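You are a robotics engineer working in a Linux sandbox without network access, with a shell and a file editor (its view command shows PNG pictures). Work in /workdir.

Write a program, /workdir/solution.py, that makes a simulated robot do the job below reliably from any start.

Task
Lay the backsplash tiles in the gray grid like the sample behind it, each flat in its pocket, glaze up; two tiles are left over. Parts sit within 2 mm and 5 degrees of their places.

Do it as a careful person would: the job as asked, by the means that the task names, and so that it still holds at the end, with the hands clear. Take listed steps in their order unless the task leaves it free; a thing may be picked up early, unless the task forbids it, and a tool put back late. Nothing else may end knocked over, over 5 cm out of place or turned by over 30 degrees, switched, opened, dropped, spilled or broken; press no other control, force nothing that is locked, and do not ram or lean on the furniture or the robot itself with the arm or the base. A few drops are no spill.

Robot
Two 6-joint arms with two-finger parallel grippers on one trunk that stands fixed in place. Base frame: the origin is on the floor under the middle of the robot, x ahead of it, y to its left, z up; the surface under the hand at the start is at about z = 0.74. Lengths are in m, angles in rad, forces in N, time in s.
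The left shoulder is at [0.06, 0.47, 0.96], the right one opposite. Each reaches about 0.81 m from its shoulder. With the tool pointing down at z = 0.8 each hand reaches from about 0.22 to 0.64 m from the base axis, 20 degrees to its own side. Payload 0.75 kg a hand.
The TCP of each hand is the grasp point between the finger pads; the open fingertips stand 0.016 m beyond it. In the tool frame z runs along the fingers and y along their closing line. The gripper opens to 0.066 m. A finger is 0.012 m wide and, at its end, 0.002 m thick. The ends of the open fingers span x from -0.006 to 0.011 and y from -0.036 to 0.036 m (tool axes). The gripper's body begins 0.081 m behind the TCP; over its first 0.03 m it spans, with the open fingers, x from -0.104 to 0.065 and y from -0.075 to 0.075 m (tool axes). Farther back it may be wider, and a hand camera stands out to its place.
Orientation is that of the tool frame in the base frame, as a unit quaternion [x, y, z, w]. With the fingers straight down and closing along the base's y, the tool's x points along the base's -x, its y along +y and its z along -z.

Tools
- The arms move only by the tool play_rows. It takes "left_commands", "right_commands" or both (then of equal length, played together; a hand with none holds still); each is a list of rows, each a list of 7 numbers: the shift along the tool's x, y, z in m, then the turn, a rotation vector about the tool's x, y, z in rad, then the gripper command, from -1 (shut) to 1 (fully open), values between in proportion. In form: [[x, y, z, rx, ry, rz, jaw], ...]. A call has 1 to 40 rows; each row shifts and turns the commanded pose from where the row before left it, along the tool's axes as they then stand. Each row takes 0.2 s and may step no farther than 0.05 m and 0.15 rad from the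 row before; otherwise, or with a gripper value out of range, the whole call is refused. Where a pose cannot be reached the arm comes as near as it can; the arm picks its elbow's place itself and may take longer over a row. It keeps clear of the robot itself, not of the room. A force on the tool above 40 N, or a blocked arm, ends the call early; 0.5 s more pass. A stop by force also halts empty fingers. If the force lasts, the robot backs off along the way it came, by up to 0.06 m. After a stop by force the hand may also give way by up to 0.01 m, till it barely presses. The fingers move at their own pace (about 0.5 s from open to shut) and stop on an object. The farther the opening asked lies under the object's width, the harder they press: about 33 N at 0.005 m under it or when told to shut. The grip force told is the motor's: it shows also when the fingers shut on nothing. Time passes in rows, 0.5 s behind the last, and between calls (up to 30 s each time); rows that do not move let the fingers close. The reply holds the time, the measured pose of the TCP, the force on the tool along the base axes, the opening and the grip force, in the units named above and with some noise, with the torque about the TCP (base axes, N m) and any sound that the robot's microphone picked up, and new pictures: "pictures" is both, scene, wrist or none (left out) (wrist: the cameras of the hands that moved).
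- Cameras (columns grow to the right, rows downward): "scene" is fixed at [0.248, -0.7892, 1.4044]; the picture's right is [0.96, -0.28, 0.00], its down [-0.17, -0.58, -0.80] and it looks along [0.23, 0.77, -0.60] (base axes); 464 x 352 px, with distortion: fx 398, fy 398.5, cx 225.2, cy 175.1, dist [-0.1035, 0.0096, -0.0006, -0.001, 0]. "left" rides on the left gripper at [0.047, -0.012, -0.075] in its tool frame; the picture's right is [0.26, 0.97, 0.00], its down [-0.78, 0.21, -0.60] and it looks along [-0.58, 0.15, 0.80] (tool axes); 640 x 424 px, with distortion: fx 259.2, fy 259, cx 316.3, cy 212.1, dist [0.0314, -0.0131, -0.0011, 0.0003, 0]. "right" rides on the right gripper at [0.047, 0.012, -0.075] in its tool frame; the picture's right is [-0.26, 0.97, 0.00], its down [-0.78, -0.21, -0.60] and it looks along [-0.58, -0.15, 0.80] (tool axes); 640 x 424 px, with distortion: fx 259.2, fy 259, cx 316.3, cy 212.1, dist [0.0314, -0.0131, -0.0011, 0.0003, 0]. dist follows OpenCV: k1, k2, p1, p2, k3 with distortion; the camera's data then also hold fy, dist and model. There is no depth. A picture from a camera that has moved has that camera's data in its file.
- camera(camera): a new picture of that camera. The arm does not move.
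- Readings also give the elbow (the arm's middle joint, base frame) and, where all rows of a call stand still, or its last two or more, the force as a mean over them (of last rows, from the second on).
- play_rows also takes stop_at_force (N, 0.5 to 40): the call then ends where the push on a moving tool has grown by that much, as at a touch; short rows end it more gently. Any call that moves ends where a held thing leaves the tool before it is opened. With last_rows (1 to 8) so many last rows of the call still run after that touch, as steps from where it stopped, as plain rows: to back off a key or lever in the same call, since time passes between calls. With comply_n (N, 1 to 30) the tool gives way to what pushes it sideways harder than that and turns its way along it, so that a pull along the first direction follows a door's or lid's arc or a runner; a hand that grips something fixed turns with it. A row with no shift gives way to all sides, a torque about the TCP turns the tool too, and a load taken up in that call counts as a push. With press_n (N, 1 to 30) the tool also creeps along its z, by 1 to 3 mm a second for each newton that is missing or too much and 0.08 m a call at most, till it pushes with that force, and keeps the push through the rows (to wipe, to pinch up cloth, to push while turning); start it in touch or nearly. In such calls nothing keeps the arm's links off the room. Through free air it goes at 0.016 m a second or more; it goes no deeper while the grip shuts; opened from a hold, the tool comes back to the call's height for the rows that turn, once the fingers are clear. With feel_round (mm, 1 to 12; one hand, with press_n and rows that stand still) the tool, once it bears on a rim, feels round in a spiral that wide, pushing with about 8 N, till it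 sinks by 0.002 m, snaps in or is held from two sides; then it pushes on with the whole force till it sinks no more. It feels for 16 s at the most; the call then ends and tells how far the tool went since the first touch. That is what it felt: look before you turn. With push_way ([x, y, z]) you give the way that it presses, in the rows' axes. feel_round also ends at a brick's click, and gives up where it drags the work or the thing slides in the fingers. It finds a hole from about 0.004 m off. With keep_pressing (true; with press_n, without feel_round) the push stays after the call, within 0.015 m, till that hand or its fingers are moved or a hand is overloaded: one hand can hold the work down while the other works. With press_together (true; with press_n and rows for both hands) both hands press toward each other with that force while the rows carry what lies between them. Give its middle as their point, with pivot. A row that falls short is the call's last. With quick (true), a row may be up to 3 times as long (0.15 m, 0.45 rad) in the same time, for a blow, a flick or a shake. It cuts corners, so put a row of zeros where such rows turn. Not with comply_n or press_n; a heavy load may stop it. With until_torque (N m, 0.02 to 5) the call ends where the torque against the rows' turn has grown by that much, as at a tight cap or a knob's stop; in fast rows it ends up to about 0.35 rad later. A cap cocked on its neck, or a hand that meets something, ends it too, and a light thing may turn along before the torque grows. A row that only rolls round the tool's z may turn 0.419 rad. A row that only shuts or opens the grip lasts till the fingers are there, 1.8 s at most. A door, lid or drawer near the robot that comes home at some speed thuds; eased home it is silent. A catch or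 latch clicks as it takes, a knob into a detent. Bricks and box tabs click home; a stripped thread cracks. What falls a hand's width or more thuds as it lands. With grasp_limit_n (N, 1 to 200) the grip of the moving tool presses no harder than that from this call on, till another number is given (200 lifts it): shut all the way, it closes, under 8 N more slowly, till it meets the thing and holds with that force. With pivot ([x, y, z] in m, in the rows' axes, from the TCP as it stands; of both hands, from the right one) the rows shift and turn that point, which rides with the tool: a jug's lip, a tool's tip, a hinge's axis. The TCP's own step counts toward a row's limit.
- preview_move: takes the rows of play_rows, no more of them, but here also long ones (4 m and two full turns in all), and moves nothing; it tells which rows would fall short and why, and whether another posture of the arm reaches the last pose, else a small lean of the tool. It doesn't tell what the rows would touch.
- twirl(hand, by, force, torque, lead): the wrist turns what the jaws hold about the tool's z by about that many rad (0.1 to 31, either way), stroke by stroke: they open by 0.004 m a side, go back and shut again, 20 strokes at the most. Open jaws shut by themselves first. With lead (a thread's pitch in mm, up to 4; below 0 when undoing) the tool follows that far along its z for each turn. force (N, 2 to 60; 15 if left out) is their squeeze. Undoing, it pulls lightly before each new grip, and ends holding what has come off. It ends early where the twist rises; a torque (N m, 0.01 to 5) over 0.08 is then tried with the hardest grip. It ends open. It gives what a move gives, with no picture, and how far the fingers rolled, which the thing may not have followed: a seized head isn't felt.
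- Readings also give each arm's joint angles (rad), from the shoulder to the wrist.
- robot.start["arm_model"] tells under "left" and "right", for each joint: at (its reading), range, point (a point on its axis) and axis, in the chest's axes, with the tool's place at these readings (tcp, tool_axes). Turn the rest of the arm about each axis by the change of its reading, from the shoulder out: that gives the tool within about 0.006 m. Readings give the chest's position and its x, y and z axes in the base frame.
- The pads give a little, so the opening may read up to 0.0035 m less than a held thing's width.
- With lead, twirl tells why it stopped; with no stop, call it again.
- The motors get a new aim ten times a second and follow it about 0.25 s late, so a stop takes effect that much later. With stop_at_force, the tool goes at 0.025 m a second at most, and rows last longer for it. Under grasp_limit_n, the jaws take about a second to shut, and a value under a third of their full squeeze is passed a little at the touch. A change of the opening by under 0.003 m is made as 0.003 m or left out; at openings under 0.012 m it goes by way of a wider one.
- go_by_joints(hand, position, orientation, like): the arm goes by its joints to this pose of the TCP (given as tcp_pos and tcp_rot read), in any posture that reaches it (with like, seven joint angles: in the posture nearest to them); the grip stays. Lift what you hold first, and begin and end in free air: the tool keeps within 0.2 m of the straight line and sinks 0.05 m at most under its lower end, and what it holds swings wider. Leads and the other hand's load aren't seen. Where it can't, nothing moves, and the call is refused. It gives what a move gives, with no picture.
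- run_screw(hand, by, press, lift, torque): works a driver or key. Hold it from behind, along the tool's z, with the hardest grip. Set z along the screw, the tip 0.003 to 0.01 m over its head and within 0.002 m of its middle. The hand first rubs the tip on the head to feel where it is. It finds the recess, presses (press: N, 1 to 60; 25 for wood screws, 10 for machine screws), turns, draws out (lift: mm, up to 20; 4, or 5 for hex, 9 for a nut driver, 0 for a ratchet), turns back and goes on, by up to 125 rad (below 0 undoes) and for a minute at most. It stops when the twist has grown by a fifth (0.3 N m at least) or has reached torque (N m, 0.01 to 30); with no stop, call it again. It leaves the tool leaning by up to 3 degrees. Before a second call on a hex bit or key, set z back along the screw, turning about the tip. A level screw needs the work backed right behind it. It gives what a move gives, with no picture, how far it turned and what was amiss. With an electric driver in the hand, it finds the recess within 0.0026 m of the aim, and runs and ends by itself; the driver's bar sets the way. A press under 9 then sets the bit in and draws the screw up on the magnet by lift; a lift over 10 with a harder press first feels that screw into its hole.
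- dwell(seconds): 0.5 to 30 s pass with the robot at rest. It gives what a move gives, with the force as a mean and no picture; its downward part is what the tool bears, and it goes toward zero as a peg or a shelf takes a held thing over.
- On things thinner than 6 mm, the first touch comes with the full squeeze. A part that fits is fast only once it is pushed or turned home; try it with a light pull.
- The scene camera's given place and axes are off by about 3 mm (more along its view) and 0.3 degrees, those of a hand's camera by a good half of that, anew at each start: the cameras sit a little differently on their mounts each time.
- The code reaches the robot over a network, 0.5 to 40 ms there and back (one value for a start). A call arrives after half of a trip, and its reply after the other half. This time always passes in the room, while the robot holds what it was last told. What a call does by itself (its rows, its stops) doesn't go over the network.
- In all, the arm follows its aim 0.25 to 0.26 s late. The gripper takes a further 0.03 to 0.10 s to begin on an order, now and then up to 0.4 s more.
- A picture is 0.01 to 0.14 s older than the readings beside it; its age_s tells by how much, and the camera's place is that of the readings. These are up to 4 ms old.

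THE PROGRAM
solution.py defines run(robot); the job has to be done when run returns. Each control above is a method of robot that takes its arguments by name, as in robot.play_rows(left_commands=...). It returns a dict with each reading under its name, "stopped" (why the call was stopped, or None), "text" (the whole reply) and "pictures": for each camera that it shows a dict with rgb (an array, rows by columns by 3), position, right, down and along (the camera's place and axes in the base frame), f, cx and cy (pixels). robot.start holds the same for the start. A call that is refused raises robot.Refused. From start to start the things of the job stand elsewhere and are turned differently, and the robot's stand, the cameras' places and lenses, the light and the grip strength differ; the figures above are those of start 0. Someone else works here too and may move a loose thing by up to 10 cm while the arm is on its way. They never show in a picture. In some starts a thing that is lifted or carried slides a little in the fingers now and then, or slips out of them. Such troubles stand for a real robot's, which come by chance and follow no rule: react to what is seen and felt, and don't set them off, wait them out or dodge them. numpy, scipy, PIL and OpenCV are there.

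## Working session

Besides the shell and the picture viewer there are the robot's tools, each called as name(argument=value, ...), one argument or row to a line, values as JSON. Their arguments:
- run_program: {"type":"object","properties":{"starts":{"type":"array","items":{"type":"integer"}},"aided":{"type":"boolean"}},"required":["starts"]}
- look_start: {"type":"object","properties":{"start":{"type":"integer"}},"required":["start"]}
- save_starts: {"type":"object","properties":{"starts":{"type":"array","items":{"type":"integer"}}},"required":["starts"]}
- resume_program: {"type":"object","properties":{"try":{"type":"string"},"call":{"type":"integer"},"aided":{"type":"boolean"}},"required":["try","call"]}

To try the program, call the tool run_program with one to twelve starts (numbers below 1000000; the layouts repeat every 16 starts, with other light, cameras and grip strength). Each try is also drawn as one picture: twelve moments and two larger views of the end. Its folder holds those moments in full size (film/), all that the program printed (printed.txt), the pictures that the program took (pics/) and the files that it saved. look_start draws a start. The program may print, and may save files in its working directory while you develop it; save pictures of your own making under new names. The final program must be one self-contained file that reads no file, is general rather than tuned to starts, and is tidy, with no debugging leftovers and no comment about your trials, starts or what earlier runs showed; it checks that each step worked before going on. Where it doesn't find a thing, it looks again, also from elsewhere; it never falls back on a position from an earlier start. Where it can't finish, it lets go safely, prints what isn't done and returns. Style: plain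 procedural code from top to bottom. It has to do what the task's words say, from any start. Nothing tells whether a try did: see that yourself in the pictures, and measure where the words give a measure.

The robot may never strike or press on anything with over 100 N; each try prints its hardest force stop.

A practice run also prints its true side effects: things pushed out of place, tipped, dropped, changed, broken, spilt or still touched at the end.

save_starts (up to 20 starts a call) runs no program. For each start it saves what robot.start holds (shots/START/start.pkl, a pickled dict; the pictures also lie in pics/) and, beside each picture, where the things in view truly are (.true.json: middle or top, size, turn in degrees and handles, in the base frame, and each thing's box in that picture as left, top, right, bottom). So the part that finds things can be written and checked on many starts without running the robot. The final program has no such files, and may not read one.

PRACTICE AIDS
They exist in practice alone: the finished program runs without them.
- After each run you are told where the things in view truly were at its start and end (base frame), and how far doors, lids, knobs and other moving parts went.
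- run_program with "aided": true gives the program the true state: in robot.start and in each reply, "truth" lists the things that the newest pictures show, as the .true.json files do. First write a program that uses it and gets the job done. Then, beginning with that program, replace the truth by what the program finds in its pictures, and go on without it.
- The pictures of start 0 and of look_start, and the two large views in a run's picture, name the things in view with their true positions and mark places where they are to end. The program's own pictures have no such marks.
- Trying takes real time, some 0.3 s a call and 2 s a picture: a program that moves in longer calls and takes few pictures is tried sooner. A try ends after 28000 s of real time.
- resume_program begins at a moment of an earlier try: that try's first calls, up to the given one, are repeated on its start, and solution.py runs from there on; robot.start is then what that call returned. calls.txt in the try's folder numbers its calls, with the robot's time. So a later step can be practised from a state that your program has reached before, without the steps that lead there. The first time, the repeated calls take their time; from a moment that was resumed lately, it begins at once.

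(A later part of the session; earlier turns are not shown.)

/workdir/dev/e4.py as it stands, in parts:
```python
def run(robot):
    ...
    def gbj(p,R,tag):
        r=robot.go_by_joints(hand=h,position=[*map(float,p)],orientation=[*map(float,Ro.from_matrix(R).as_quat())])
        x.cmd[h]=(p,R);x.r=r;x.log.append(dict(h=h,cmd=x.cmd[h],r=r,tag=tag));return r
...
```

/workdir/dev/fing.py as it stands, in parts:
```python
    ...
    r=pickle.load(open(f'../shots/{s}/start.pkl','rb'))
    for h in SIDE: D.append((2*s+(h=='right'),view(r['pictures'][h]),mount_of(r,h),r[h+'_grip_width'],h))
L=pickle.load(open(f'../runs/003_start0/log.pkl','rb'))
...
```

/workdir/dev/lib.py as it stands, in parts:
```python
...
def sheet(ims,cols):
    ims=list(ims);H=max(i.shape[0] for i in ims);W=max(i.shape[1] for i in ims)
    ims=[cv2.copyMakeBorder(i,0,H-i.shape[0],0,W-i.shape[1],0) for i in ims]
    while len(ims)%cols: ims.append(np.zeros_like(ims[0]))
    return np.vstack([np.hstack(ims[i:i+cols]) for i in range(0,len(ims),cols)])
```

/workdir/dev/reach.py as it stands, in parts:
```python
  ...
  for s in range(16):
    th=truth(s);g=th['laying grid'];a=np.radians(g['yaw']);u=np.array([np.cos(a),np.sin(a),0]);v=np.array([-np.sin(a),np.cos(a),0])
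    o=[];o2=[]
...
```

```bash
mkdir -p /workdir/src; cd /workdir/src; cat > a_base.py <<'E'
"""Lay the backsplash tiles in the grid like the sample."""
import cv2
import numpy as np
from scipy.optimize import least_squares
from scipy.spatial.transform import Rotation

# ---------------------------------------------------------------- the work
TABLE = 0.74
THICK = 0.012                       # of a tile, and of the grid's board
FLOOR = TABLE + THICK               # the pockets' floor
RIB = 0.004                         # the ribs' height
PITCH, GROUT = 0.028, 0.003
BOARD = np.array([0.124, 0.068])    # half sizes of the grid
# column, row (0 lies toward the sample), width, height, glaze
POCKETS = [(0, 0, 3, 2, "cream"), (3, 0, 1, 2, "brown"), (4, 0, 2, 2, "teal"), (6, 0, 2, 1, "black"),
           (6, 1, 2, 2, "white"), (0, 2, 1, 2, "white"), (1, 2, 2, 2, "black"), (3, 2, 2, 1, "teal"),
           (5, 2, 1, 1, "yellow"), (3, 3, 3, 1, "brown"), (6, 3, 1, 1, "teal"), (7, 3, 1, 1, "cream")]

# ---------------------------------------------------------------- the robot
SIDE = {"left": 1, "right": -1}
UPPER, OFFSET, FORE, HAND = 0.3, 0.06, 0.3, 0.1997
LOW = np.array([-3.054, -1.815, 0.035, -3.054, -1.833, -3.054])
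HIGH = np.array([3.054, 1.2217, 3.107, 3.054, 2.199, 3.054])
FLANGE = np.array([[0, 0, 1], [0, 1, 0], [-1, 0, 0.0]])
OPEN = 0.066
# One finger in the tool frame, y from its pad: two convex hulls, and three straight edges of its outline.
FINGER = [np.array([[10.8, 0, 16.6], [10.8, 1.2, 16.6], [1.5, 0, 16.2], [21, 5, -38], [21, 21, -38],
                    [-35, 12, -64], [-20, 5, -48], [10, 34, -64]]) / 1000,
          np.array([[28, 4, -40], [26, 34, -42], [31, 5, -54], [33, 21, -53], [25, 3.5, -64], [27, 21, -62],
                    [0, 6, -68], [0, 30, -66], [-10, 9, -50]]) / 1000]
FINGER_EDGES = np.array([[[8.73, 1.85, 16.18], [14.55, 13.42, -12.0], [1000, 1000, 0]],
                         [[8.5, 0.12, 16.53], [3.4, 0.02, 16.32], [0, -1000, 0]],
                         [[-1.8, 0.18, 13.77], [-10.72, 2.54, -12.0], [0, -1000, 0]]]) / 1000
TIP = np.array([[0.0015, 0, 0.0162], [0.0108, 0, 0.0166]])     # the two corners of a fingertip


# ---------------------------------------------------------------- geometry
def rx(a):
    return np.array([[1, 0, 0], [0, np.cos(a), -np.sin(a)], [0, np.sin(a), np.cos(a)]])


def ry(a):
    return np.array([[np.cos(a), 0, np.sin(a)], [0, 1, 0], [-np.sin(a), 0, np.cos(a)]])


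def rz(a):
    return np.array([[np.cos(a), -np.sin(a), 0], [np.sin(a), np.cos(a), 0], [0, 0, 1]])


def pose(R=np.eye(3), p=(0, 0, 0)):
    T = np.eye(4)
    T[:3, :3], T[:3, 3] = R, p
    return T


def flat(x, y, yaw, z):
    return pose(rz(yaw), (x, y, z))


def yaw_of(T):
    return np.arctan2(T[1, 0], T[0, 0])


def raised(T, dz):
    return pose(p=(0, 0, dz)) @ T


def inv(T):
    return pose(T[:3, :3].T, -T[:3, :3].T @ T[:3, 3])


def carry(T, points):
    return points @ T[:3, :3].T + T[:3, 3]


def twist(x):
    """The pose for a shift and a rotation vector."""
    return pose(cv2.Rodrigues(np.array(x[3:], float))[0], x[:3])


def untwist(T):
    return np.r_[T[:3, 3], Rotation.from_matrix(T[:3, :3]).as_rotvec()]


def wrap(a, period=2 * np.pi):
    return (a + period / 2) % period - period / 2


def leaning(heading, tilt):
    """The tool's axes with its x toward heading and the fingers leaning that way by tilt."""
    return rz(heading) @ ry(-tilt) @ np.diag([1.0, -1, -1])


def shoulder(hand):
    return np.array([0.06, 0.47 * SIDE[hand], 0.96])


def forward(hand, q):
    s = SIDE[hand]
    upper = rz(-s * q[0]) @ ry(q[1])
    fore = upper @ ry(q[2] - np.pi / 2)
    R = fore @ rx(-s * q[3]) @ ry(q[4]) @ rx(-s * q[5]) @ FLANGE
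    return pose(R, shoulder(hand) + upper @ [OFFSET, 0, UPPER] + FORE * fore[:, 0] + HAND * R[:, 2])


def inverse(hand, T, near=None):
    """Joint angles for a tool pose. Beyond reach they are those of the stretched arm, outside the limits."""
    s = SIDE[hand]
    w = T[:3, 3] - HAND * T[:3, 2] - shoulder(hand)
    turn, r, d, link = np.arctan2(w[1], w[0]), np.hypot(w[0], w[1]), np.linalg.norm(w), np.hypot(OFFSET, UPPER)
    rise = np.arctan2(w[2], r) + np.arccos(min(1.0, (link ** 2 + d ** 2 - FORE ** 2) / (2 * link * d)))
    lift = np.arctan2(UPPER, OFFSET) - rise
    dip = -np.arctan2(w[2] - link * np.sin(rise), r - link * np.cos(rise))
    M = (rz(turn) @ ry(dip)).T @ T[:3, :3] @ FLANGE.T
    q = np.array([-s * turn, lift, dip - lift + np.pi / 2, -s * np.arctan2(M[1, 0], -M[2, 0]),
                  np.arccos(np.clip(M[0, 0], -1, 1)), -s * np.arctan2(M[0, 1], M[0, 2])])
    return q if near is None else near + wrap(q - near)
E
cat > b_vision.py <<'E'


# ---------------------------------------------------------------- pictures
def camera_pose(picture):
    axes = np.array([picture["right"], picture["down"], picture["along"]]).T
    return pose(Rotation.from_matrix(axes).as_matrix(), picture["position"])


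def project(view, points):
    """Pixels of points given in the camera's frame."""
    z = np.maximum(points[..., 2], 0.002)
    x, y = np.clip(points[..., 0] / z, -9, 9), np.clip(points[..., 1] / z, -9, 9)
    k1, k2, p1, p2, k3 = view["dist"]
    r2 = np.minimum(x * x + y * y, 2.6)
    gain = 1 + r2 * (k1 + r2 * (k2 + r2 * k3))
    return np.stack([view["f"] * (x * gain + 2 * p1 * x * y + p2 * (r2 + 2 * x * x)) + view["cx"],
                     view["fy"] * (y * gain + p1 * (r2 + 2 * y * y) + 2 * p2 * x * y) + view["cy"]], -1)


def sample(image, pixels, how=cv2.INTER_LINEAR):
    shape = pixels.shape[:-1]
    grid = np.clip(pixels, -1e4, 1e4).astype(np.float32).reshape(-1, shape[-1], 2)
    return cv2.remap(image, grid, None, how, borderMode=cv2.BORDER_CONSTANT).reshape(shape + image.shape[2:])


def make_view(picture, mount=None, width=0.0):
    """A picture, with each pixel's distance from the fingers and the frame."""
    view = {key: picture[key] for key in ("f", "fy", "cx", "cy", "dist")}
    view["colour"] = picture["rgb"].astype(np.float32)
    view["gray"] = view["colour"].mean(2)
    free = np.ones(view["gray"].shape, np.uint8)
    free[[0, -1]] = free[:, [0, -1]] = 0
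    for hull in FINGER if mount is not None else []:
        for side in (-1, 1):
            pixels = project(view, carry(inv(mount), (hull + [0, width / 2, 0]) * [1, side, 1]))
            cv2.fillConvexPoly(free, cv2.convexHull(pixels.round().astype(np.int32)), 0)
    view["free"] = cv2.distanceTransform(free, cv2.DIST_L2, 3)
    return view


def edges_in_picture(view, T, points, along, across):
    """Edge points of a model at T in the camera's frame: their pixels, tangents and normals."""
    seen = carry(T, points)
    pixel = project(view, seen)
    tangent = project(view, carry(T, points + along * 1e-3)) - pixel
    tangent /= np.linalg.norm(tangent, axis=1, keepdims=True) + 1e-9
    normal = tangent[:, ::-1] * [1, -1]
    normal *= np.where(((project(view, carry(T, points + across * 1e-3)) - pixel) * normal).sum(1) < 0, -1, 1)[:, None]
    return seen, pixel, tangent, normal


def slopes(image, pixel, tangent, normal, reach):
    """How the image changes across each edge point, every half pixel."""
    steps = np.arange(-reach - 1, reach + 1.01, 0.5)
    line = pixel[:, None] + steps[None, :, None] * normal[:, None]
    profile = sum(sample(image, line + k * tangent[:, None], cv2.INTER_CUBIC) for k in range(-2, 3)) / 5
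    return steps[2:-2], profile[:, 4:] - profile[:, :-4]


def steepest(steps, slope, reach):
    """Place and height of each row's peak, near ones preferred."""
    best = np.argmax(slope * np.exp(-0.5 * (steps / reach) ** 2), 1)
    i, rows = np.clip(best, 1, len(steps) - 2), np.arange(len(slope))
    a, b, c = slope[rows, i - 1], slope[rows, i], slope[rows, i + 1]
    place = steps[i] + 0.5 * np.clip(0.5 * (a - c) / np.minimum(a - 2 * b + c, -1e-6), -1, 1)
    return place, np.where((best == i) & (b >= a) & (b >= c), b, 0)


def pixel_shifts(view, T, points, normal):
    """How far edge points move along their normals for a twist of the model in its own frame."""
    seen = carry(T, points)
    push = np.stack([((project(view, seen + e * 1e-5) - project(view, seen - e * 1e-5)) * normal).sum(1) / 2e-5
                     for e in T[:3, :3].T], 1)
    return np.hstack([push, np.cross(points, push)])


def fit_edges(measure, T, spread, reaches, expected=None):
    """Move a model from T till its edges lie on those that measure(T, reach) finds.

    spread tells how far it may be from the expected pose. Returns the pose, the share and number of
    edge points that agree, and how sharply they fix the pose."""
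    expected = T if expected is None else expected
    prior = np.diag(1 / np.asarray(spread, float) ** 2)
    for reach in reaches:
        J, offset, strength = measure(T, reach)
        if len(offset) < 8:
            return dict(pose=expected, share=0.0, count=0, sharp=np.zeros((6, 6)))
        back, step = untwist(inv(T) @ expected), np.zeros(6)
        for scale in (9 * reach, reach / 2, reach / 2, reach / 4, reach / 4, reach / 4):
            weight = strength / (1 + ((offset - J @ step) / scale) ** 2) ** 2
            sharp = J.T @ (J * weight[:, None])
            step = np.linalg.solve(sharp + prior, J.T @ (weight * offset) + prior @ back)
        T = T @ twist(step)
    agree = (strength > 0.1) & (abs(offset - J @ step) < 0.8)
    return dict(pose=T, share=agree.mean(), count=agree.sum(), sharp=sharp, agree=agree)


def hidden(eye, points, tiles, margin=0.0008):
    """Which points lie behind tiles, given as (pose of the top's middle, half sizes)."""
    out = np.zeros(len(points), bool)
    for T, half in tiles:
        start, ends = carry(inv(T), eye), carry(inv(T), points)
        way = np.where(abs(ends - start) < 1e-9, 1e-9, ends - start)
        a = (np.r_[-half - margin, -THICK] - start) / way
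        b = (np.r_[half + margin, margin] - start) / way
        out |= np.minimum(a, b).max(1) < np.minimum(np.maximum(a, b).min(1), 1)
    return out


def fit_mount(views, nominal):
    """Where the camera truly sits on the hand, from the outline of the open fingers."""
    parts = np.linspace(0.05, 1, 8)[:, None]
    lines = [(edge + [[0, OPEN / 2, 0]] * 2 + [[0, 0, 0]] * 1 if False else
              np.vstack([edge[:2] + [0, OPEN / 2, 0], edge[2]]) * [1, side, 1])
             for edge in FINGER_EDGES for side in (-1, 1)]
    points = np.vstack([a + parts * (b - a) for a, b, _ in lines])
    along = np.vstack([0 * parts + (b - a) / np.linalg.norm(b - a) for a, b, _ in lines])
    across = np.vstack([0 * parts + out for _, _, out in lines])
    image = np.log(np.mean([view["gray"] for view in views], 0) + 40)

    def measure(T, reach):
        _, pixel, tangent, normal = edges_in_picture(views[0], T, points, along, across)
        offset, height = steepest(*slopes(image, pixel, tangent, normal, reach), reach)
        return pixel_shifts(views[0], T, points, normal), offset, 10.0 * (height > 0.15)

    fit = fit_edges(measure, inv(nominal), [0.002] * 3 + [0.003] * 3, (16, 12, 8, 5, 3, 2, 2))
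    return inv(fit["pose"]) if fit["share"] > 0.6 else None


# ---------------------------------------------------------------- seeing the grid
def rib_points():
    """Points on the ribs in the grid's frame (origin amid the pockets' floor), and the ribs' directions."""
    owner = np.full((10, 6), -1)
    for k, (column, row, width, height, _) in enumerate(POCKETS):
        owner[column + 1:column + width + 1, row + 1:row + height + 1] = k
    found = []
    for column in range(9):
        for row in range(5):
            for part in (0.2, 0.4, 0.6, 0.8):
                if owner[column, row + 1] != owner[column + 1, row + 1]:
                    found.append([column - 4, 2 - row - part, 0, 0, 1, 0])
                if owner[column + 1, row] != owner[column + 1, row + 1]:
                    found.append([column + part - 4, 2 - row, 0, 1, 0, 0])
    found = np.array(found, float)
    return found[:, :3] * PITCH, found[:, 3:]


RIB_POINTS, RIB_WAYS = rib_points()
RIB_SECTION = np.array([[-1, 0], [1, 0], [-1, 2], [1, 2], [-0.2, 4], [0.2, 4]]) / 1000


def grid_edges(eye):
    """The outlines of the ribs and of the board as seen from eye: points, directions, bright sides, weights."""
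    across = np.cross(RIB_WAYS, [0, 0, 1.0])
    corners = RIB_POINTS[:, None] + RIB_SECTION[:, :1] * across[:, None] + RIB_SECTION[:, 1:] * [0, 0, 1.0]
    bearing = ((corners - eye) * across[:, None]).sum(2) / (eye[2] - corners[..., 2])
    each = np.arange(len(corners))
    points = [corners[each, bearing.argmax(1)], corners[each, bearing.argmin(1)]]
    along, bright = [RIB_WAYS, RIB_WAYS], [across, -across]
    for out in np.array([[1.0, 0, 0], [-1, 0, 0], [0, 1, 0], [0, -1, 0]]):
        way = np.cross(out, [0, 0, 1.0])
        length = abs(way[:2]) @ BOARD
        parts = np.arange(0.006 - length, length - 0.005, 0.007)[:, None]
        points.append(out * (abs(out[:2]) @ BOARD) + parts * way)
        along.append(0 * parts + way)
        bright.append(0 * parts - out)
    points, along, bright = np.vstack(points), np.vstack(along), np.vstack(bright)
    border = np.arange(len(points)) >= 2 * len(each)
    slant = ((eye - points) * bright).sum(1) / eye[2]
    rounding = 0.0008 * (1 + abs(slant) - np.hypot(1, slant)) * (slant > 0)
    shade = np.interp(slant, [-0.3, -0.05, 0.05, 0.2, 0.45, 1.3], [-0.1, 0.3, 0.28, 0, -0.15, -0.3]) / 1000
    return points + bright * np.where(border, rounding, shade)[:, None], along, bright, np.where(border, 0.5, 1)


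def fit_grid(view, T, spread, reaches, tiles=(), expected=None):
    """The grid's pose in the camera's frame. Tiles that may hide it are given in the camera's frame too."""
    def measure(T, reach):
        points, along, bright, weight = grid_edges(inv(T)[:3, 3])
        seen, pixel, tangent, normal = edges_in_picture(view, T, points, along, bright)
        ok = (sample(view["free"], pixel) > 5) & (seen[:, 2] > 0.02) & ~hidden(np.zeros(3), seen, tiles, 0.0015)
        if not ok.any():
            return None, [], None
        offset, height = steepest(*slopes(view["gray"], pixel[ok], tangent[ok], normal[ok], reach), reach)
        strength = np.clip(height / 40, 0, 1) * (height > 10) * weight[ok]
        return pixel_shifts(view, T, points[ok], normal[ok]), offset, strength

    return fit_edges(measure, T, spread, reaches, expected)


def from_above(view, T, xs, ys):
    """The picture laid out on the plane z = 0 of the frame T, and where it shows that plane."""
    X, Y = np.meshgrid(xs, ys)
    seen = carry(T, np.stack([X, Y, 0 * X], -1))
    pixel = project(view, seen)
    return sample(view["colour"], pixel), (sample(view["free"], pixel) > 5) & (seen[..., 2] > 0.02)


def search_grid(view, T, span, turns, count=3, cell=0.0025):
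    """The likeliest poses of the grid within span of T, turned by one of the turns."""
    X, Y = np.meshgrid(np.arange(-0.14, 0.14, cell / 4), np.arange(-0.085, 0.085, cell / 4))
    pattern = ((abs(X) < BOARD[0]) & (abs(Y) < BOARD[1])).astype(np.float32)
    for point, way in zip(RIB_POINTS, RIB_WAYS):
        pattern[(abs(X - point[0]) < 0.0015 + way[0] * 0.0042) & (abs(Y - point[1]) < 0.0015 + way[1] * 0.0042)] = 0.3
    pattern = cv2.GaussianBlur(cv2.resize(pattern, None, fx=0.25, fy=0.25, interpolation=cv2.INTER_AREA), (0, 0), 1)
    pattern -= pattern.mean()
    ones, found = np.ones_like(pattern), []

    def match(a, b):
        return cv2.matchTemplate(a, b, cv2.TM_CCORR)

    for turn in turns:
        frame = T @ pose(rz(turn))
        colour, shown = from_above(view, frame, np.arange(-0.14 - span, 0.14 + span, cell),
                                   np.arange(-0.085 - span, 0.085 + span, cell))
        shown = shown.astype(np.float32)
        image = shown * cv2.GaussianBlur(colour.min(2) * shown / 255, (0, 0), 1) / (cv2.GaussianBlur(shown, (0, 0), 1) + 1e-6)
        n, light, model = match(shown, ones) + 1, match(image, ones), match(shown, pattern)
        scatter = (np.maximum(match(image ** 2, ones) - light ** 2 / n, 0.01)
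                   * np.maximum(match(shown, pattern ** 2) - model ** 2 / n, 0.01))
        score = (match(image, pattern) - light * model / n) / np.sqrt(scatter) * (n / pattern.size) ** 0.25
        row, column = np.unravel_index(score.argmax(), score.shape)
        found.append((score.max(), frame @ pose(p=(column * cell - span, row * cell - span, 0))))
    return [T for _, T in sorted(found, key=lambda entry: -entry[0])[:count]]
E
python - <<'E'
import re
s=open('/workdir/src/b_vision.py').read()
s=s.replace("""    lines = [(edge + [[0, OPEN / 2, 0]] * 2 + [[0, 0, 0]] * 1 if False else
              np.vstack([edge[:2] + [0, OPEN / 2, 0], edge[2]]) * [1, side, 1])
             for edge""","""    lines = [np.vstack([edge[:2] + [0, OPEN / 2, 0], edge[2]]) * [1, side, 1]
             for edge""")
open('/workdir/src/b_vision.py','w').write(s)
E
cat > /workdir/dev/S.py <<'E'
import glob,pickle,json,sys,time
for _f in sorted(glob.glob('/workdir/src/[a-y]_*.py')): exec(compile(open(_f).read(),_f,'exec'))
np.set_printoptions(precision=4,suppress=True,linewidth=180)
from lib import sheet,plot
def truth(s):
    th={}
    for c in ['scene','left','right']:
        for t in json.load(open(f'/workdir/shots/{s}/pics/000_{c}.true.json'))['things']: th[t['name']]=t
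    return th
def start(s): return pickle.load(open(f'/workdir/shots/{s}/start.pkl','rb'))
def tcp(r,h): return pose(Rotation.from_quat(r[h+'_tcp_rot']).as_matrix(),r[h+'_tcp_pos'])
E
cd /workdir/dev; cat > t1.py <<'E'
from S import *
for s in range(16):
    r=start(s);g=truth(s)['laying grid'];G=flat(*g['centre'][:2],np.radians(g['yaw']),FLOOR);o=[]
    for h in('left','right','scene'):
        p=r['pictures'][h];C=camera_pose(p);t0=time.time()
        if h!='scene':
            M=inv(tcp(r,h))@C;M2=fit_mount([make_view(p)],M);v=make_view(p,M2 if M2 is not None else M,OPEN)
        else:v=make_view(p);M=M2=np.eye(4)
        c=search_grid(v,inv(C)@flat(.48,0,0,FLOOR),.25,np.radians(np.arange(-180,180,5)),6)
        fs=[fit_grid(v,T,[.03]*3+[.15]*3,(10,8,6,6,4,4,3,2,2,2)) for T in c];f=max(fs,key=lambda f:f['count']);e=untwist(inv(G)@C@f['pose'])
        print(s,h,None if M2 is None else ((M2-M)[:3,3]*1000).round(1),[f['count'] for f in fs].__repr__().replace('np.int64',''),round(f['share'],2),(e[:3]*1000).round(),np.degrees(e[3:]).round(),round(time.time()-t0,1))
E
python t1.py
```

```text
0 left [-0.7  1.2 -0.1] [(98), (77), (99), (80), (102), (97)] 0.92 [-9.  3. -1.] [0. 1. 1.] 2.6
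0 right [-2.1 -0.9 -1.1] [(326), (326), (212), (213), (327), (327)] 0.98 [-21.  12.  12.] [ 5. -1.  4.] 3.0
0 scene [0. 0. 0.] [(412), (288), (421), (419), (295), (296)] 0.82 [ 4. -7.  5.] [-0. -0.  0.] 2.9
1 left [-1.3 -0.2  0.6] [(174), (139), (175), (143), (68), (69)] 0.9 [-26.  24.  -3.] [2. 3. 4.] 2.7
1 right [-2.4 -1.5  1.2] [(234), (152), (215), (152), (221), (154)] 0.73 [ 3. -6.  1.] [-1. -2.  2.] 2.4
1 scene [0. 0. 0.] [(366), (182), (364), (174), (381), (146)] 0.74 [-15.  -9.   7.] [-1.  1. -0.] 2.7
2 left [1.9 1.  0.3] [(219), (220), (159), (159), (219), (159)] 0.96 [-12. -11.  -2.] [-0.  1. -4.] 2.8
2 right [ 0.6 -1.1 -1.1] [(368), (249), (369), (247), (370), (247)] 0.92 [ 2. -7. -5.] [-2.  0.  1.] 2.8
2 scene [0. 0. 0.] [(21), (19), (21), (22), (22), (22)] 0.04 [-222.  167.    4.] [ -4.   1. 119.] 3.2
3 left [ 1.7 -0.8  1.7] [(238), (161), (253), (156), (250), (259)] 0.9 [  7. -32.  -7.] [-6. -3.  1.] 2.7
3 right [ 2.2  1.2 -3.7] [(368), (366), (235), (235), (365), (234)] 0.95 [15. 10. -9.] [ 1. -2. -1.] 2.2
3 scene [0. 0. 0.] [(34), (26), (51), (40), (37), (35)] 0.1 [-233. -170.   16.] [ 0. -4. 35.] 2.8
4 left [ 2.  -1.   0.2] [(139), (139), (109), (143), (109), (144)] 0.98 [-15.  -7.  -9.] [-2.  1.  0.] 3.0
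4 right [-1.6 -0.8  1.9] [(328), (210), (325), (210), (332), (210)] 0.96 [ 9. -3. -2.] [-1.  0. -3.] 2.6
4 scene [0. 0. 0.] [(423), (295), (412), (293), (416), (296)] 0.83 [ 8. -9.  8.] [-1. -0.  0.] 2.6
5 left [0.9 1.  2.2] [(270), (269), (191), (188), (271), (267)] 0.95 [-6.  6. -2.] [ 1.  1. -1.] 3.0
5 right [-1.1 -0.8  0.3] [(323), (325), (211), (220), (324), (217)] 0.84 [12. 11.  2.] [ 1. -4. -1.] 2.6
5 scene [0. 0. 0.] [(24), (14), (31), (24), (31), (24)] 0.06 [-117.  244.   -3.] [ 4. -2. 13.] 2.5
6 left [1.6 1.  0.2] [(192), (192), (102), (103), (192), (100)] 0.97 [-5.  7. -4.] [ 2.  2. -1.] 2.8
6 right [-0.5 -0.  -1.8] [(306), (307), (204), (204), (308), (308)] 0.94 [-0. -5. -3.] [-1.  1. -1.] 2.1
6 scene [0. 0. 0.] [(311), (316), (222), (227), (307), (227)] 0.62 [19. -6. 10.] [ 0. -1. -0.] 1.8
7 left [0.8 1.2 0.4] [(87), (84), (74), (73), (42), (41)] 0.85 [ 11. -16.  18.] [-4. -0. -1.] 2.2
7 right [-1.   1.4 -0.2] [(331), (332), (214), (214), (330), (329)] 0.97 [ -2. -16.  -7.] [-3.  1. -0.] 2.8
7 scene [0. 0. 0.] [(380), (373), (239), (247), (387), (385)] 0.76 [-13.   1.  13.] [ 1.  1. -1.] 2.4
8 left [ 0.4 -0.9  0.5] [(170), (170), (118), (170), (151), (120)] 0.93 [ -8.  21. -19.] [3. 3. 2.] 2.2
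8 right [ 2.7 -1.  -3. ] [(340), (216), (339), (217), (341), (340)] 0.92 [-8. -3. -8.] [-0.  3. -0.] 2.1
8 scene [0. 0. 0.] [(308), (312), (221), (251), (346), (239)] 0.68 [-2.  4.  6.] [-3.  3.  0.] 2.7
9 left [ 1.1 -1.  -2.5] [(167), (104), (166), (102), (99), (170)] 0.9 [-4.  6. -0.] [1. 1. 1.] 3.0
9 right [-1.5 -2.8  0.6] [(377), (260), (380), (381), (260), (262)] 0.91 [19. 20.  0.] [ 4. -5.  2.] 3.2
9 scene [0. 0. 0.] [(386), (264), (400), (408), (271), (274)] 0.8 [7. 1. 7.] [-1. -0. -0.] 3.0
10 left [-0.7 -0.5 -0. ] [(170), (172), (139), (122), (140), (170)] 0.97 [  5.  16. -17.] [ 3. -2. -1.] 2.4
10 right [-0.2  1.2 -0.8] [(306), (199), (302), (310), (201), (196)] 0.94 [ 17. -10.   6.] [-2. -3. -1.] 2.6
10 scene [0. 0. 0.] [(437), (436), (310), (298), (450), (308)] 0.88 [-4. -3.  3.] [-0.  1.  1.] 2.7
11 left [ 1.2 -1.2 -2.6] [(310), (170), (311), (310), (165), (171)] 0.97 [15.  7. 11.] [ 0. -3.  3.] 2.6
11 right [-0.5 -0.3 -1.5] [(315), (205), (304), (202), (304), (205)] 0.93 [-4. -4. -3.] [-1.  0. -0.] 2.3
11 scene [0. 0. 0.] [(400), (400), (276), (278), (406), (276)] 0.79 [3. 3. 3.] [-0. -0.  1.] 2.6
12 left [ 0.3 -1.  -2.3] [(180), (184), (116), (115), (180), (25)] 0.93 [  7. -13.  -0.] [-2. -2. -1.] 2.5
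12 right [ 1.2 -0.4 -0.2] [(286), (201), (297), (208), (286), (211)] 0.87 [-17. -28.  -7.] [-4.  3.  1.] 2.6
12 scene [0. 0. 0.] [(435), (433), (296), (292), (437), (436)] 0.85 [-4.  1.  3.] [-0.  0.  0.] 2.6
13 left [0.2 0.5 1.1] [(261), (152), (260), (188), (259), (187)] 0.94 [ 9. -6.  5.] [-1. -2.  0.] 2.9
13 right [0.  0.7 1. ] [(288), (203), (287), (196), (288), (197)] 0.95 [ 5.  2. -2.] [ 2. -2.  3.] 2.8
13 scene [0. 0. 0.] [(452), (462), (325), (323), (464), (468)] 0.91 [-26. -22.   6.] [-1.  1.  1.] 2.6
14 left [-4.   0.2  2.2] [(65), (65), (62), (60), (64), (65)] 0.97 [ -5. -12.   1.] [-1.  1. -1.] 2.6
14 right [ 1.1 -0.6 -0.5] [(334), (348), (216), (217), (348), (216)] 0.97 [ 0. -9. -8.] [-2.  1. -0.] 2.7
14 scene [0. 0. 0.] [(460), (318), (467), (460), (312), (319)] 0.91 [10. -9.  8.] [-1. -1.  0.] 2.8
15 left [ 1.6 -1.3  0.9] [(170), (177), (137), (171), (137), (138)] 0.98 [-7. 14.  2.] [ 2.  2. -0.] 2.8
15 right [ 0.3 -0.8 -1.9] [(268), (172), (274), (174), (273), (170)] 0.94 [  0. -12.  -8.] [-3.  1. -1.] 2.8
15 scene [0. 0. 0.] [(404), (405), (271), (273), (410), (399)] 0.8 [12. -4. -0.] [-1. -1.  1.] 2.9
```

```bash
cd /workdir/src; cat > c_arm.py <<'E'


# ---------------------------------------------------------------- the arms
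# A joint rests within a band of friction round its aim plus its sag: it stops short whichever way it came.
BAND = np.array([6.5, 15, 10, 3, 2, 5]) / 1000
JITTER = np.array([1.2, 1.8, 2.2, 1.3, 1.8, 1.3]) / 1000      # scatter of a joint that is moved


def read_pose(reply, hand):
    return pose(Rotation.from_quat(reply[hand + "_tcp_rot"]).as_matrix(), reply[hand + "_tcp_pos"])


def take_readings(job, reply):
    for hand, arm in job["arms"].items():
        joints = np.delete(reply[hand + "_joint angles"], 2)
        arm["q"] = inverse(hand, read_pose(reply, hand), joints)
        arm["width"] = reply[hand + "_grip_width"]
        arm["squeeze"] = reply[hand + "_gripper_force"]
    job["reply"] = reply


def new_arm(start, hand):
    nominal = inv(read_pose(start, hand)) @ camera_pose(start["pictures"][hand])
    return dict(hand=hand, jaw=1.0, aim=None, offsets=np.zeros(6), camera=nominal, mount=nominal, nominal=nominal,
                lag={1: -BAND.copy(), -1: BAND.copy()}, load=0.0, held=None)


def camera_at(arm, q=None):
    return forward(arm["hand"], (arm["q"] if q is None else q) + arm["offsets"]) @ arm["camera"]


def tool_at(arm, q=None):
    """Where the fingers truly are at these readings."""
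    return camera_at(arm, q) @ inv(arm["mount"])


def joints_for(arm, T, near=None):
    near = None if near is None else near + arm["offsets"]
    return inverse(arm["hand"], T @ arm["mount"] @ inv(arm["camera"]), near) - arm["offsets"]


def sag(arm, q):
    """How far the joints hang from their aims under the weight of the arm and its load."""
    upper = OFFSET * np.cos(q[1]) + UPPER * np.sin(q[1])
    fore = FORE * np.sin(q[1] + q[2])
    T = forward(arm["hand"], q)
    turn = -SIDE[arm["hand"]] * q[0]
    out = HAND * (T[0, 2] * np.cos(turn) + T[1, 2] * np.sin(turn))
    weight = 9.81 * arm["load"]
    elbow = 10.5 * fore + 2.6 * out + weight * (fore + out)
    return np.array([0, 0.00315 * (elbow + (18.1 + weight) * upper), 0.0033 * elbow, 0, 0, 0])


def play(job, arm, aims, rest=2, picture=False):
    """Lead the motors through these aims, a row each."""
    rows = []
    for aim in aims:
        step = untwist(inv(forward(arm["hand"], arm["aim"])) @ forward(arm["hand"], aim))
        rows.append([*step.tolist(), arm["jaw"]])
        arm["aim"] = aim
    rows += [[0, 0, 0, 0, 0, 0, arm["jaw"]]] * rest
    while rows:
        part, rows = rows[:40], rows[40:]
        extra = dict(pictures="wrist") if picture and not rows else {}
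        reply = job["robot"].play_rows(**{arm["hand"] + "_commands": part}, **extra)
        take_readings(job, reply)
        if reply["stopped"]:
            print("STOPPED", reply["stopped"])
            return False
    return True


def set_aim(job, arm, aim):
    """Give the motors this very aim, by the joints. Only in free air."""
    T = forward(arm["hand"], aim)
    reply = job["robot"].go_by_joints(hand=arm["hand"], position=T[:3, 3].tolist(),
                                      orientation=Rotation.from_matrix(T[:3, :3]).as_quat().tolist(),
                                      like=np.insert(aim, 2, 0).tolist())
    take_readings(job, reply)
    arm["aim"] = aim


def fine_steps(arm, route, pace):
    """Aims along a route of joint angles, near enough to each other to be rows."""
    aims = []
    for a, b in zip(route, route[1:]):
        count = 1
        while True:
            part = [a + (b - a) * i / count for i in range(count + 1)]
            poses = [forward(arm["hand"], q) for q in part]
            steps = np.array([untwist(inv(A) @ B) for A, B in zip(poses, poses[1:])])
            if np.linalg.norm(steps[:, :3], axis=1).max() <= pace and np.linalg.norm(steps[:, 3:], axis=1).max() < 0.145:
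                break
            count += 1
        aims += part[1:]
    return aims


def aim_for(arm, q, way):
    """The aim that brings the joints to q when they move this way (0: it holds them there)."""
    lag = np.where(way > 0, arm["lag"][1], np.where(way < 0, arm["lag"][-1], (arm["lag"][1] + arm["lag"][-1]) / 2))
    return np.clip(q - sag(arm, q) - lag, LOW, HIGH)


def learn_lag(arm, way, gain):
    seen = arm["q"] - arm["aim"] - sag(arm, arm["q"])
    for sign, lag in arm["lag"].items():
        lag += gain * (way == sign) * np.clip(seen - lag, -0.01, 0.01)


def follow(job, arm, route, pace=0.03, picture=False, learn=0.3):
    """Move along a route of joint angles, making up for sag and friction."""
    aims, last, way = [arm["aim"]], arm["q"], np.zeros(6)
    for q in route:
        way = np.where(abs(q - last) > 0.002, np.sign(q - last), 0)
        aims.append(aim_for(arm, q, way))
        last = q
    done = play(job, arm, fine_steps(arm, aims, pace), picture=picture)
    if done:
        learn_lag(arm, way, learn)
    return done


def straight(arm, T, start=None, step=0.015):
    """The route of joint angles along a straight line to the tool pose T."""
    q = arm["q"] if start is None else start
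    A = tool_at(arm, q)
    turn = untwist(inv(A) @ T)[3:]
    count = int(max(1, np.ceil(np.linalg.norm(T[:3, 3] - A[:3, 3]) / step), np.ceil(np.linalg.norm(turn) / 0.12)))
    route = []
    for part in np.arange(1, count + 1) / count:
        R = A[:3, :3] @ twist(np.r_[0, 0, 0, turn * part])[:3, :3]
        q = joints_for(arm, pose(R, A[:3, 3] + (T[:3, 3] - A[:3, 3]) * part), q)
        route.append(q)
    return route


def miss(arm, part, target, q=None):
    """Shift and turn, in the target's axes, still wanted of a frame that rides on the tool."""
    return -untwist(inv(target) @ tool_at(arm, q) @ part)


def settle(job, arm, part, target, allowed, tries=8, learn=0.4):
    """Bring a frame that rides on the tool to the target, within what is allowed of each shift and turn.

    The last bit is left to the wrist where it can do it, since the large joints move in coarser steps."""
    for _ in range(tries):
        error = miss(arm, part, target) / allowed
        if abs(error).max() < 1:
            return True
        J = np.stack([(error - miss(arm, part, target, arm["q"] + 1e-5 * e) / allowed) / 1e-5 for e in np.eye(6)], 1)
        choices = []
        for large in np.ndindex(2, 2, 2):
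            moving = np.r_[large, 1, 1, 1]
            A = J * moving
            step = np.linalg.solve(A.T @ A + 100 * np.eye(6), A.T @ error)
            choices.append((((error - A @ step) ** 2).sum() + ((A * JITTER) ** 2).sum(), step))
        step = min(choices, key=lambda choice: choice[0])[1]
        way = np.where(abs(step) > 0.0005, np.sign(step), 0)
        if not play(job, arm, fine_steps(arm, [arm["aim"], aim_for(arm, arm["q"] + step, way)], 0.03), rest=1):
            return False
        learn_lag(arm, way, learn)
    return abs(miss(arm, part, target) / allowed).max() < 1


def relax(job, arm):
    """Put the aims amid the friction, so that the arm neither creeps nor presses."""
    return play(job, arm, fine_steps(arm, [arm["aim"], aim_for(arm, arm["q"], np.zeros(6))], 0.03), rest=0)


def set_opening(job, arm, opening, rest=2):
    arm["jaw"] = float(np.clip(2 * opening / OPEN - 1, -1, 1))
    return play(job, arm, [], rest=rest)


def look(job, arm):
    """A new picture from this hand's camera, with the camera's true place."""
    picture = job["robot"].camera(camera=arm["hand"])["pictures"][arm["hand"]]
    view = make_view(picture, arm["mount"], arm["width"])
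    view["q"] = inverse(arm["hand"], camera_pose(picture) @ inv(arm["nominal"]), arm["q"])
    view["pose"] = camera_at(arm, view["q"])
    return view


# ---------------------------------------------------------------- calibration
def calibrate(job):
    """Find each arm's joint offsets and camera place, and the grid's places, from the sightings of the grid."""
    arms, sightings = list(job["arms"].values()), job["sightings"]
    known = np.array([[*G[:2, 3], yaw_of(G)] for G in job["places"]]).ravel()
    first = np.concatenate([np.r_[arm["offsets"], untwist(inv(arm["mount"]) @ arm["camera"])] for arm in arms] + [known])
    spread = np.tile([0.015, 0.02, 0.02, 0.05, 0.05, 0.05] + [0.0007] * 3 + [0.003] * 3, 2)

    def adopt(x):
        for arm, own in zip(arms, x[:24].reshape(2, 12)):
            arm["offsets"], arm["camera"] = own[:6], arm["mount"] @ twist(own[6:])
        job["places"] = [flat(*place, FLOOR) for place in x[24:].reshape(-1, 3)]

    def misfit(x):
        adopt(x)
        return np.concatenate([s["weight"] @ untwist(inv(s["pose"]) @ inv(camera_at(s["arm"], s["q"])) @ job["places"][s["place"]])
                               for s in sightings] + [x[:24] / spread, x[24:] - known])

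    result = least_squares(misfit, first, loss="soft_l1", f_scale=2, x_scale=np.r_[spread, known * 0 + 0.01], max_nfev=15)
    return np.linalg.norm(misfit(result.x)[:6 * len(sightings)].reshape(-1, 6), axis=1)


def note_sighting(job, arm, view, fit):
    scatter = np.linalg.inv(fit["sharp"] + np.eye(6)) + np.diag([0.0004] * 3 + [0.0015] * 3) ** 2
    job["sightings"].append(dict(arm=arm, q=view["q"], pose=fit["pose"], place=len(job["places"]) - 1,
                                 weight=np.linalg.inv(np.linalg.cholesky(scatter))))


def find_grid(view, guess, span, turn, tiles=()):
    """The best fit of the grid round a guess in the room, or None."""
    turns = np.radians(np.arange(-turn, turn + 1, 4))
    fits = [fit_grid(view, T, [0.03] * 3 + [0.15] * 3, (10, 8, 6, 6, 4, 4, 3, 2, 2, 2), tiles)
            for T in search_grid(view, inv(view["pose"]) @ guess, span, turns, 3 if turn < 90 else 6)]
    best = max(fits, key=lambda fit: fit["count"])
    return best if best["count"] > 100 and best["share"] > 0.68 else None


def on_table(T, z):
    return flat(T[0, 3], T[1, 3], yaw_of(T), z)
E
cat > /workdir/dev/xhead.py <<'E'


import pickle,time
np.set_printoptions(precision=2,suppress=True,linewidth=200)
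LOG=[]
class Spy:
    def __init__(s,r): s.r=r;s.start=r.start;s.Refused=r.Refused;s.n=0;s.truth={t['name']:t for t in r.start.get('truth',[])}
    def __getattr__(s,k):
        def f(**a):
            r=getattr(s.r,k)(**a);s.n+=1
            for t in r.get('truth',[]):s.truth[t['name']]=t
            return r
        return f
def tpose(job,name):
    t=job['robot'].truth[name];return flat(*t['centre'][:2],np.radians(t['yaw']),t['centre'][2]+(.004 if 'grid' in name else .006))
def tshow(job,name):
    t=job['robot'].truth[name];return (t['centre'],t['yaw'],t['tilt'])
def snap(job,arm,tag):
    v=look(job,arm)
    LOG.append(dict(tag=tag,hand=arm['hand'],rgb=v['colour'].astype(np.uint8),view={k:v[k] for k in('f','fy','cx','cy','dist','q','pose')},mount=arm['mount'],width=arm['width'],truth=dict(job['robot'].truth),G=job['places'][-1] if job['places'] else None))
    return v
def begin(robot):
    robot=Spy(robot);st=robot.start
    job=dict(robot=robot,arms={h:new_arm(st,h) for h in SIDE},sightings=[],places=[]);take_readings(job,st);return job
PARK=lambda h:pose(leaning(-SIDE[h]*.6,0),(0.28,0.36*SIDE[h],0.95))
def survey(job,hands=('right','left')):
    st=job['robot'].start
    for h,arm in job['arms'].items():
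        v=make_view(st['pictures'][h]);arm['mount']=arm['camera']=fit_mount([v],arm['nominal'])
        set_aim(job,arm,aim_for(arm,joints_for(arm,PARK(h)),np.zeros(6)))
    G=tpose(job,'laying grid');job['places']=[G]
    for h in hands:
        arm=job['arms'][h];s=SIDE[h];views=[]
        for dx,dy,z,hd,tl in[(-.10,.10,.90,-.9,.15),(-.07,-.02,.88,-1.7,.5),(-.13,-.02,.93,-.8,.3),(-.06,.02,.86,.1,.6),(-.12,.08,.85,.5,.35),(-.04,.13,.88,-1.3,.05)]:
            q=joints_for(arm,pose(leaning(hd*s,tl),(G[0,3]+dx,G[1,3]+dy*s,z)))
            if (q<LOW).any() or (q>HIGH).any():print('skip',q);continue
            if abs(q[5]-arm['q'][5])>3:
                follow(job,arm,straight(arm,raised(tool_at(arm),.95-tool_at(arm)[2,3])))
            follow(job,arm,[q]);v=snap(job,arm,'cal');views.append(v)
            f=find_grid(v,G,.06,12)
            if f:note_sighting(job,arm,v,f)
            print(h,f and (f['count'],round(f['share'],2)),(arm['q']-q)*1000)
        arm['mount']=fit_mount(views,arm['nominal'])
        print(calibrate(job),np.degrees(arm['offsets']),untwist(inv(arm['mount'])@arm['camera'])*1000,untwist(inv(G)@job['places'][-1])*1000)
        follow(job,arm,straight(arm,raised(tool_at(arm),.95-tool_at(arm)[2,3])));follow(job,arm,[joints_for(arm,PARK(h))])
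E
cat > /workdir/dev/e5.py <<'E'
def run(robot):
    job=begin(robot);survey(job)
    for a in job['arms'].values():print(a['lag'][1]*1000,a['lag'][-1]*1000)
    arm=job['arms']['right'];rng=np.random.default_rng(0)
    T=pose(leaning(0,.4),(.45,-.15,.85));follow(job,arm,[joints_for(arm,T)])
    for i in range(16):
        P=flat(rng.uniform(.42,.52),rng.uniform(-.25,-.05),0,.80);part=inv(pose(leaning(0,rng.uniform(.2,.6)),(0,0,.02)))
        follow(job,arm,straight(arm,P@inv(part)));e0=miss(arm,part,P)*1000;n=job['robot'].n
        ok=settle(job,arm,part,P,np.array([.0004,.0004,.0008,.02,.02,.006]));e1=miss(arm,part,P)*1000;n=job['robot'].n-n
        relax(job,arm);e2=miss(arm,part,P)*1000;set_opening(job,arm,[.05,.066][i%2]);e3=miss(arm,part,P)*1000
        print(ok,n,e0.round(1),e1.round(1),e2[:3].round(1),e3[:3].round(1))
    print(arm['lag'][1]*1000,arm['lag'][-1]*1000)
    pickle.dump(LOG,open('log.pkl','wb'))
E
cat > /workdir/dev/mk.sh <<'E'
cd /workdir; cat src/[a-c]_*.py dev/xhead.py dev/$1.py > solution.py; python -m py_compile solution.py
E
sh /workdir/dev/mk.sh e5
```

```text
(no output)
```

run_program(
  starts=[12],
  aided=true,
)

```text
start 12: the program ran to its end; ended at 241 s after 178 calls; force stops 0; side effects: none; picture: runs/007_start12/film.png
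truly, at the start (base frame, m): laying grid middle [0.501, -0.007, 0.748], turned -88.0 degrees; large cream tile middle [0.488, -0.191, 0.746], turned 1.0 degrees; short brown tile middle [0.51, 0.186, 0.746], turned 27.0 degrees; square teal tile middle [0.424, 0.184, 0.746], turned -64.0 degrees; short black tile middle [0.566, -0.314, 0.746], turned -110.0 degrees; square white tile middle [0.631, 0.108, 0.746], turned -112.0 degrees; short white tile middle [0.418, -0.326, 0.746], turned 12.0 degrees; square black tile middle [0.575, -0.203, 0.746], turned -81.0 degrees; short teal tile middle [0.559, 0.255, 0.746], turned 155.0 degrees; small yellow tile middle [0.435, 0.25, 0.746], turned -82.0 degrees; long brown tile middle [0.652, -0.319, 0.746], turned -80.0 degrees; small teal tile middle [0.458, -0.265, 0.746], turned 179.0 degrees; small cream tile middle [0.612, 0.328, 0.746], turned -165.0 degrees; small white tile middle [0.64, 0.275, 0.746], turned -90.0 degrees; square brown tile middle [0.665, 0.19, 0.746], turned -90.0 degrees
truly, at the end (base frame, m): laying grid middle [0.501, -0.007, 0.748], turned -88.0 degrees; large cream tile middle [0.488, -0.191, 0.746], turned 1.0 degrees; short brown tile middle [0.51, 0.186, 0.746], turned 27.0 degrees; square teal tile middle [0.424, 0.184, 0.746], turned -64.0 degrees; short black tile middle [0.566, -0.314, 0.746], turned -110.0 degrees; square white tile middle [0.631, 0.108, 0.746], turned -112.0 degrees; short white tile middle [0.418, -0.326, 0.746], turned 12.0 degrees; square black tile middle [0.575, -0.203, 0.746], turned -81.0 degrees; short teal tile middle [0.559, 0.255, 0.746], turned 155.0 degrees; small yellow tile middle [0.435, 0.25, 0.746], turned -82.0 degrees; long brown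 tile middle [0.652, -0.319, 0.746], turned -80.0 degrees; small teal tile middle [0.458, -0.265, 0.746], turned 179.0 degrees; small cream tile middle [0.612, 0.328, 0.746], turned -165.0 degrees; mosaic sample middle [0.748, -0.115, 0.817], turned -104.0 degrees; scrap tray middle [0.52, -0.46, 0.751], turned -90.0 degrees; faucet bonnet middle [0.523, -0.61, 0.817], turned -90.0 degrees
 0.    0.   -5.3 ]
skip [0.83 0.49 1.41 0.01 1.09 3.07]
left (np.int64(280), np.float64(0.75)) [ 4.63  3.01 -6.08 -1.22  2.18  2.43]
left (np.int64(232), np.float64(0.88)) [ 1.02  3.11 -2.76 -0.17  1.    3.21]
left (np.int64(349), np.float64(0.86)) [ 0.85 -5.67 14.22 -2.04 -9.53  7.66]
left (np.int64(322), np.float64(0.87)) [ 0.48 -2.53  3.59  3.4   2.99  7.88]
left None [ -4.63   1.72  -8.69   1.77  -1.09 -10.46]
[1.75 2.09 2.06 2.21 1.63 1.75 2.88 2.39] [ 1.26  0.78 -1.28 -2.92  0.45  1.85] [ 0.54  0.32 -0.44 -1.09 -2.16 -2.39] [ 1.86 -1.91  0.    0.    0.   -5.14]
[ -4.55 -15.28  -6.51  -2.05   0.2   -4.25] [ 7.53 12.13  3.98  2.55 -0.52  5.42]
[ -5.97 -15.12  -9.06  -1.46   1.19  -2.91] [ 6.68 13.11  5.82  3.29 -0.39  3.38]
False 8 [-0.8  1.6  0.   0.3  2.8  1.2] [ 0.1  0.6 -0.2 -6.  -1.6  6.6] [ 0.1  0.6 -0.2] [-0.   0.5 -0.3]
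True 1 [ 2.4 -0.2  1.5  6.6 -5.8 -2.4] [ 0.3 -0.1  0.5  6.   4.3 -2.7] [ 0.2 -0.3  0.4] [ 0.2 -0.7  0.4]
True 3 [-0.2  1.4 -0.1 -0.6  0.7  3.7] [-0.   0.1 -0.3 -1.6  0.6 -0.5] [-0.2  0.5 -0.4] [ 0.2  0.6 -0.4]
True 8 [-0.9 -0.9 -0.3  1.4 -0.2 -4.4] [-0.2 -0.4 -0.5  7.3 -7.6  1.2] [-0.4 -0.6 -0. ] [-0.4 -0.6  0.5]
False 8 [-0.5  1.  -0.1 -3.6 -3.3  0.6] [ -0.5  -0.4   0.1 -12.6   3.8  -0.2] [-0.5 -0.4  0.1] [-0.8 -0.9 -0.1]
True 8 [ 2.3 -0.6  0.1 -5.4 -6.2  6.9] [-0.4  0.1 -0.5  4.9  6.2 -5.2] [-0.3  0.3 -0.6] [ 0.5  0.5 -0.5]
True 4 [ 0.4 -0.7 -2.5 -1.5  1.  -0.9] [ 0.4 -0.2 -0.5  2.   1.2  1.3] [ 0.3  0.1 -0.5] [ 0.1  0.3 -0.6]
True 5 [ 1.5 -0.8  1.4  6.3 -3.7  0. ] [-0.3 -0.3  0.4  7.5  6.7  0.2] [-0.3 -0.3  0.4] [ 0.  -0.9  0.4]
True 5 [ 0.3  1.5 -1.  -1.6  1.1  1.1] [-0.   0.2 -0.8 -5.5  2.8 -0.3] [ 0.3 -0.1 -0.6] [1.2 0.4 0. ]
False 8 [ 0.6  3.2 -0.4 -1.2  4.8  1.6] [  1.    0.3   1.1 -16.9   5.5  -3. ] [1.  0.3 1.1] [0.7 0.6 1. ]
True 2 [ 1.   0.2 -0.1  4.9 -3.1 -6.7] [ 0.3  0.3 -0.   5.9  1.1 -2.6] [ 0.3  0.3 -0.1] [ 0.2  0.2 -0.1]
False 8 [ 1.7 -1.4  0.8 -2.6 -1.1 -2.3] [-0.8 -0.7 -0.4  2.7 13.4 -3.6] [-0.8 -0.7 -0.4] [-1.1 -0.5 -0.6]
True 6 [ 0.4 -1.7 -0.6 -2.1 -5.3 -1.7] [ 0.3 -0.1  0.2  9.2 -4.5  2. ] [1.  0.9 0.6] [-0.  -0.6 -0.1]
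False 8 [ 1.  -0.9 -0.4 -5.4  0.3  2.3] [-0.5  0.1 -0.7  2.7  7.  -0.3] [ 0.1  0.7 -0.9] [ 1.   2.2 -0.5]
False 8 [ 0.7  0.4 -0.5  7.8 -1.4 -9.5] [-0.2 -0.6 -0.6 -0.7  2.4  0.8] [ 0.7 -0.7 -0.1] [ 0.3 -0.8 -0.3]
True 4 [ 2.3 -0.2  2.6  1.5 -4.3  1.1] [ 0.   0.3 -0.3  2.6 10.4  1.2] [-0.5 -0.  -0.4] [ 0.3 -0.1 -0. ]
[ -1.39 -17.45  -6.29  -7.85   1.3    1.56] [5.87 8.46 9.31 2.74 4.53 8.35]
```

```bash
cd /workdir; head -16 runs/007_start12/printed.txt; cd dev; python - <<'E'
from S import *
L=pickle.load(open('../runs/007_start12/log.pkl','rb'))
cv2.imwrite('m.png',cv2.resize(sheet([e['rgb'][:,:,::-1] for e in L],3),None,fx=.7,fy=.7,interpolation=cv2.INTER_AREA))
E
```

```text
right None [ 2.25 -1.58  7.85  2.68 -8.2  -3.87]
right (np.int64(304), np.float64(0.82)) [-1.14 -6.25 10.58  0.11 -7.1  -2.93]
right (np.int64(255), np.float64(0.88)) [-1.23  1.77 -3.89  0.5   6.12 -1.37]
right (np.int64(333), np.float64(0.82)) [ 0.74  2.08  7.19  3.17 -2.11  0.76]
right (np.int64(302), np.float64(0.85)) [-0.54 -1.71 -3.44  3.19  1.18 -0.33]
right None [-1.54  5.27 -6.89  1.82 -0.62 -0.3 ]
[1.35 1.72 1.66 1.1 ] [ 1.04 -0.22  0.33 -4.98 -0.03  2.47] [ 0.26  0.64  0.06 -3.71 -0.26 -0.19] [ 8.59  2.02  0.    0.    0.   -5.3 ]
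skip [0.83 0.49 1.41 0.01 1.09 3.07]
left (np.int64(280), np.float64(0.75)) [ 4.63  3.01 -6.08 -1.22  2.18  2.43]
left (np.int64(232), np.float64(0.88)) [ 1.02  3.11 -2.76 -0.17  1.    3.21]
left (np.int64(349), np.float64(0.86)) [ 0.85 -5.67 14.22 -2.04 -9.53  7.66]
left (np.int64(322), np.float64(0.87)) [ 0.48 -2.53  3.59  3.4   2.99  7.88]
left None [ -4.63   1.72  -8.69   1.77  -1.09 -10.46]
[1.75 2.09 2.06 2.21 1.63 1.75 2.88 2.39] [ 1.26  0.78 -1.28 -2.92  0.45  1.85] [ 0.54  0.32 -0.44 -1.09 -2.16 -2.39] [ 1.86 -1.91  0.    0.    0.   -5.14]
[ -4.55 -15.28  -6.51  -2.05   0.2   -4.25] [ 7.53 12.13  3.98  2.55 -0.52  5.42]
[ -5.97 -15.12  -9.06  -1.46   1.19  -2.91] [ 6.68 13.11  5.82  3.29 -0.39  3.38]
```

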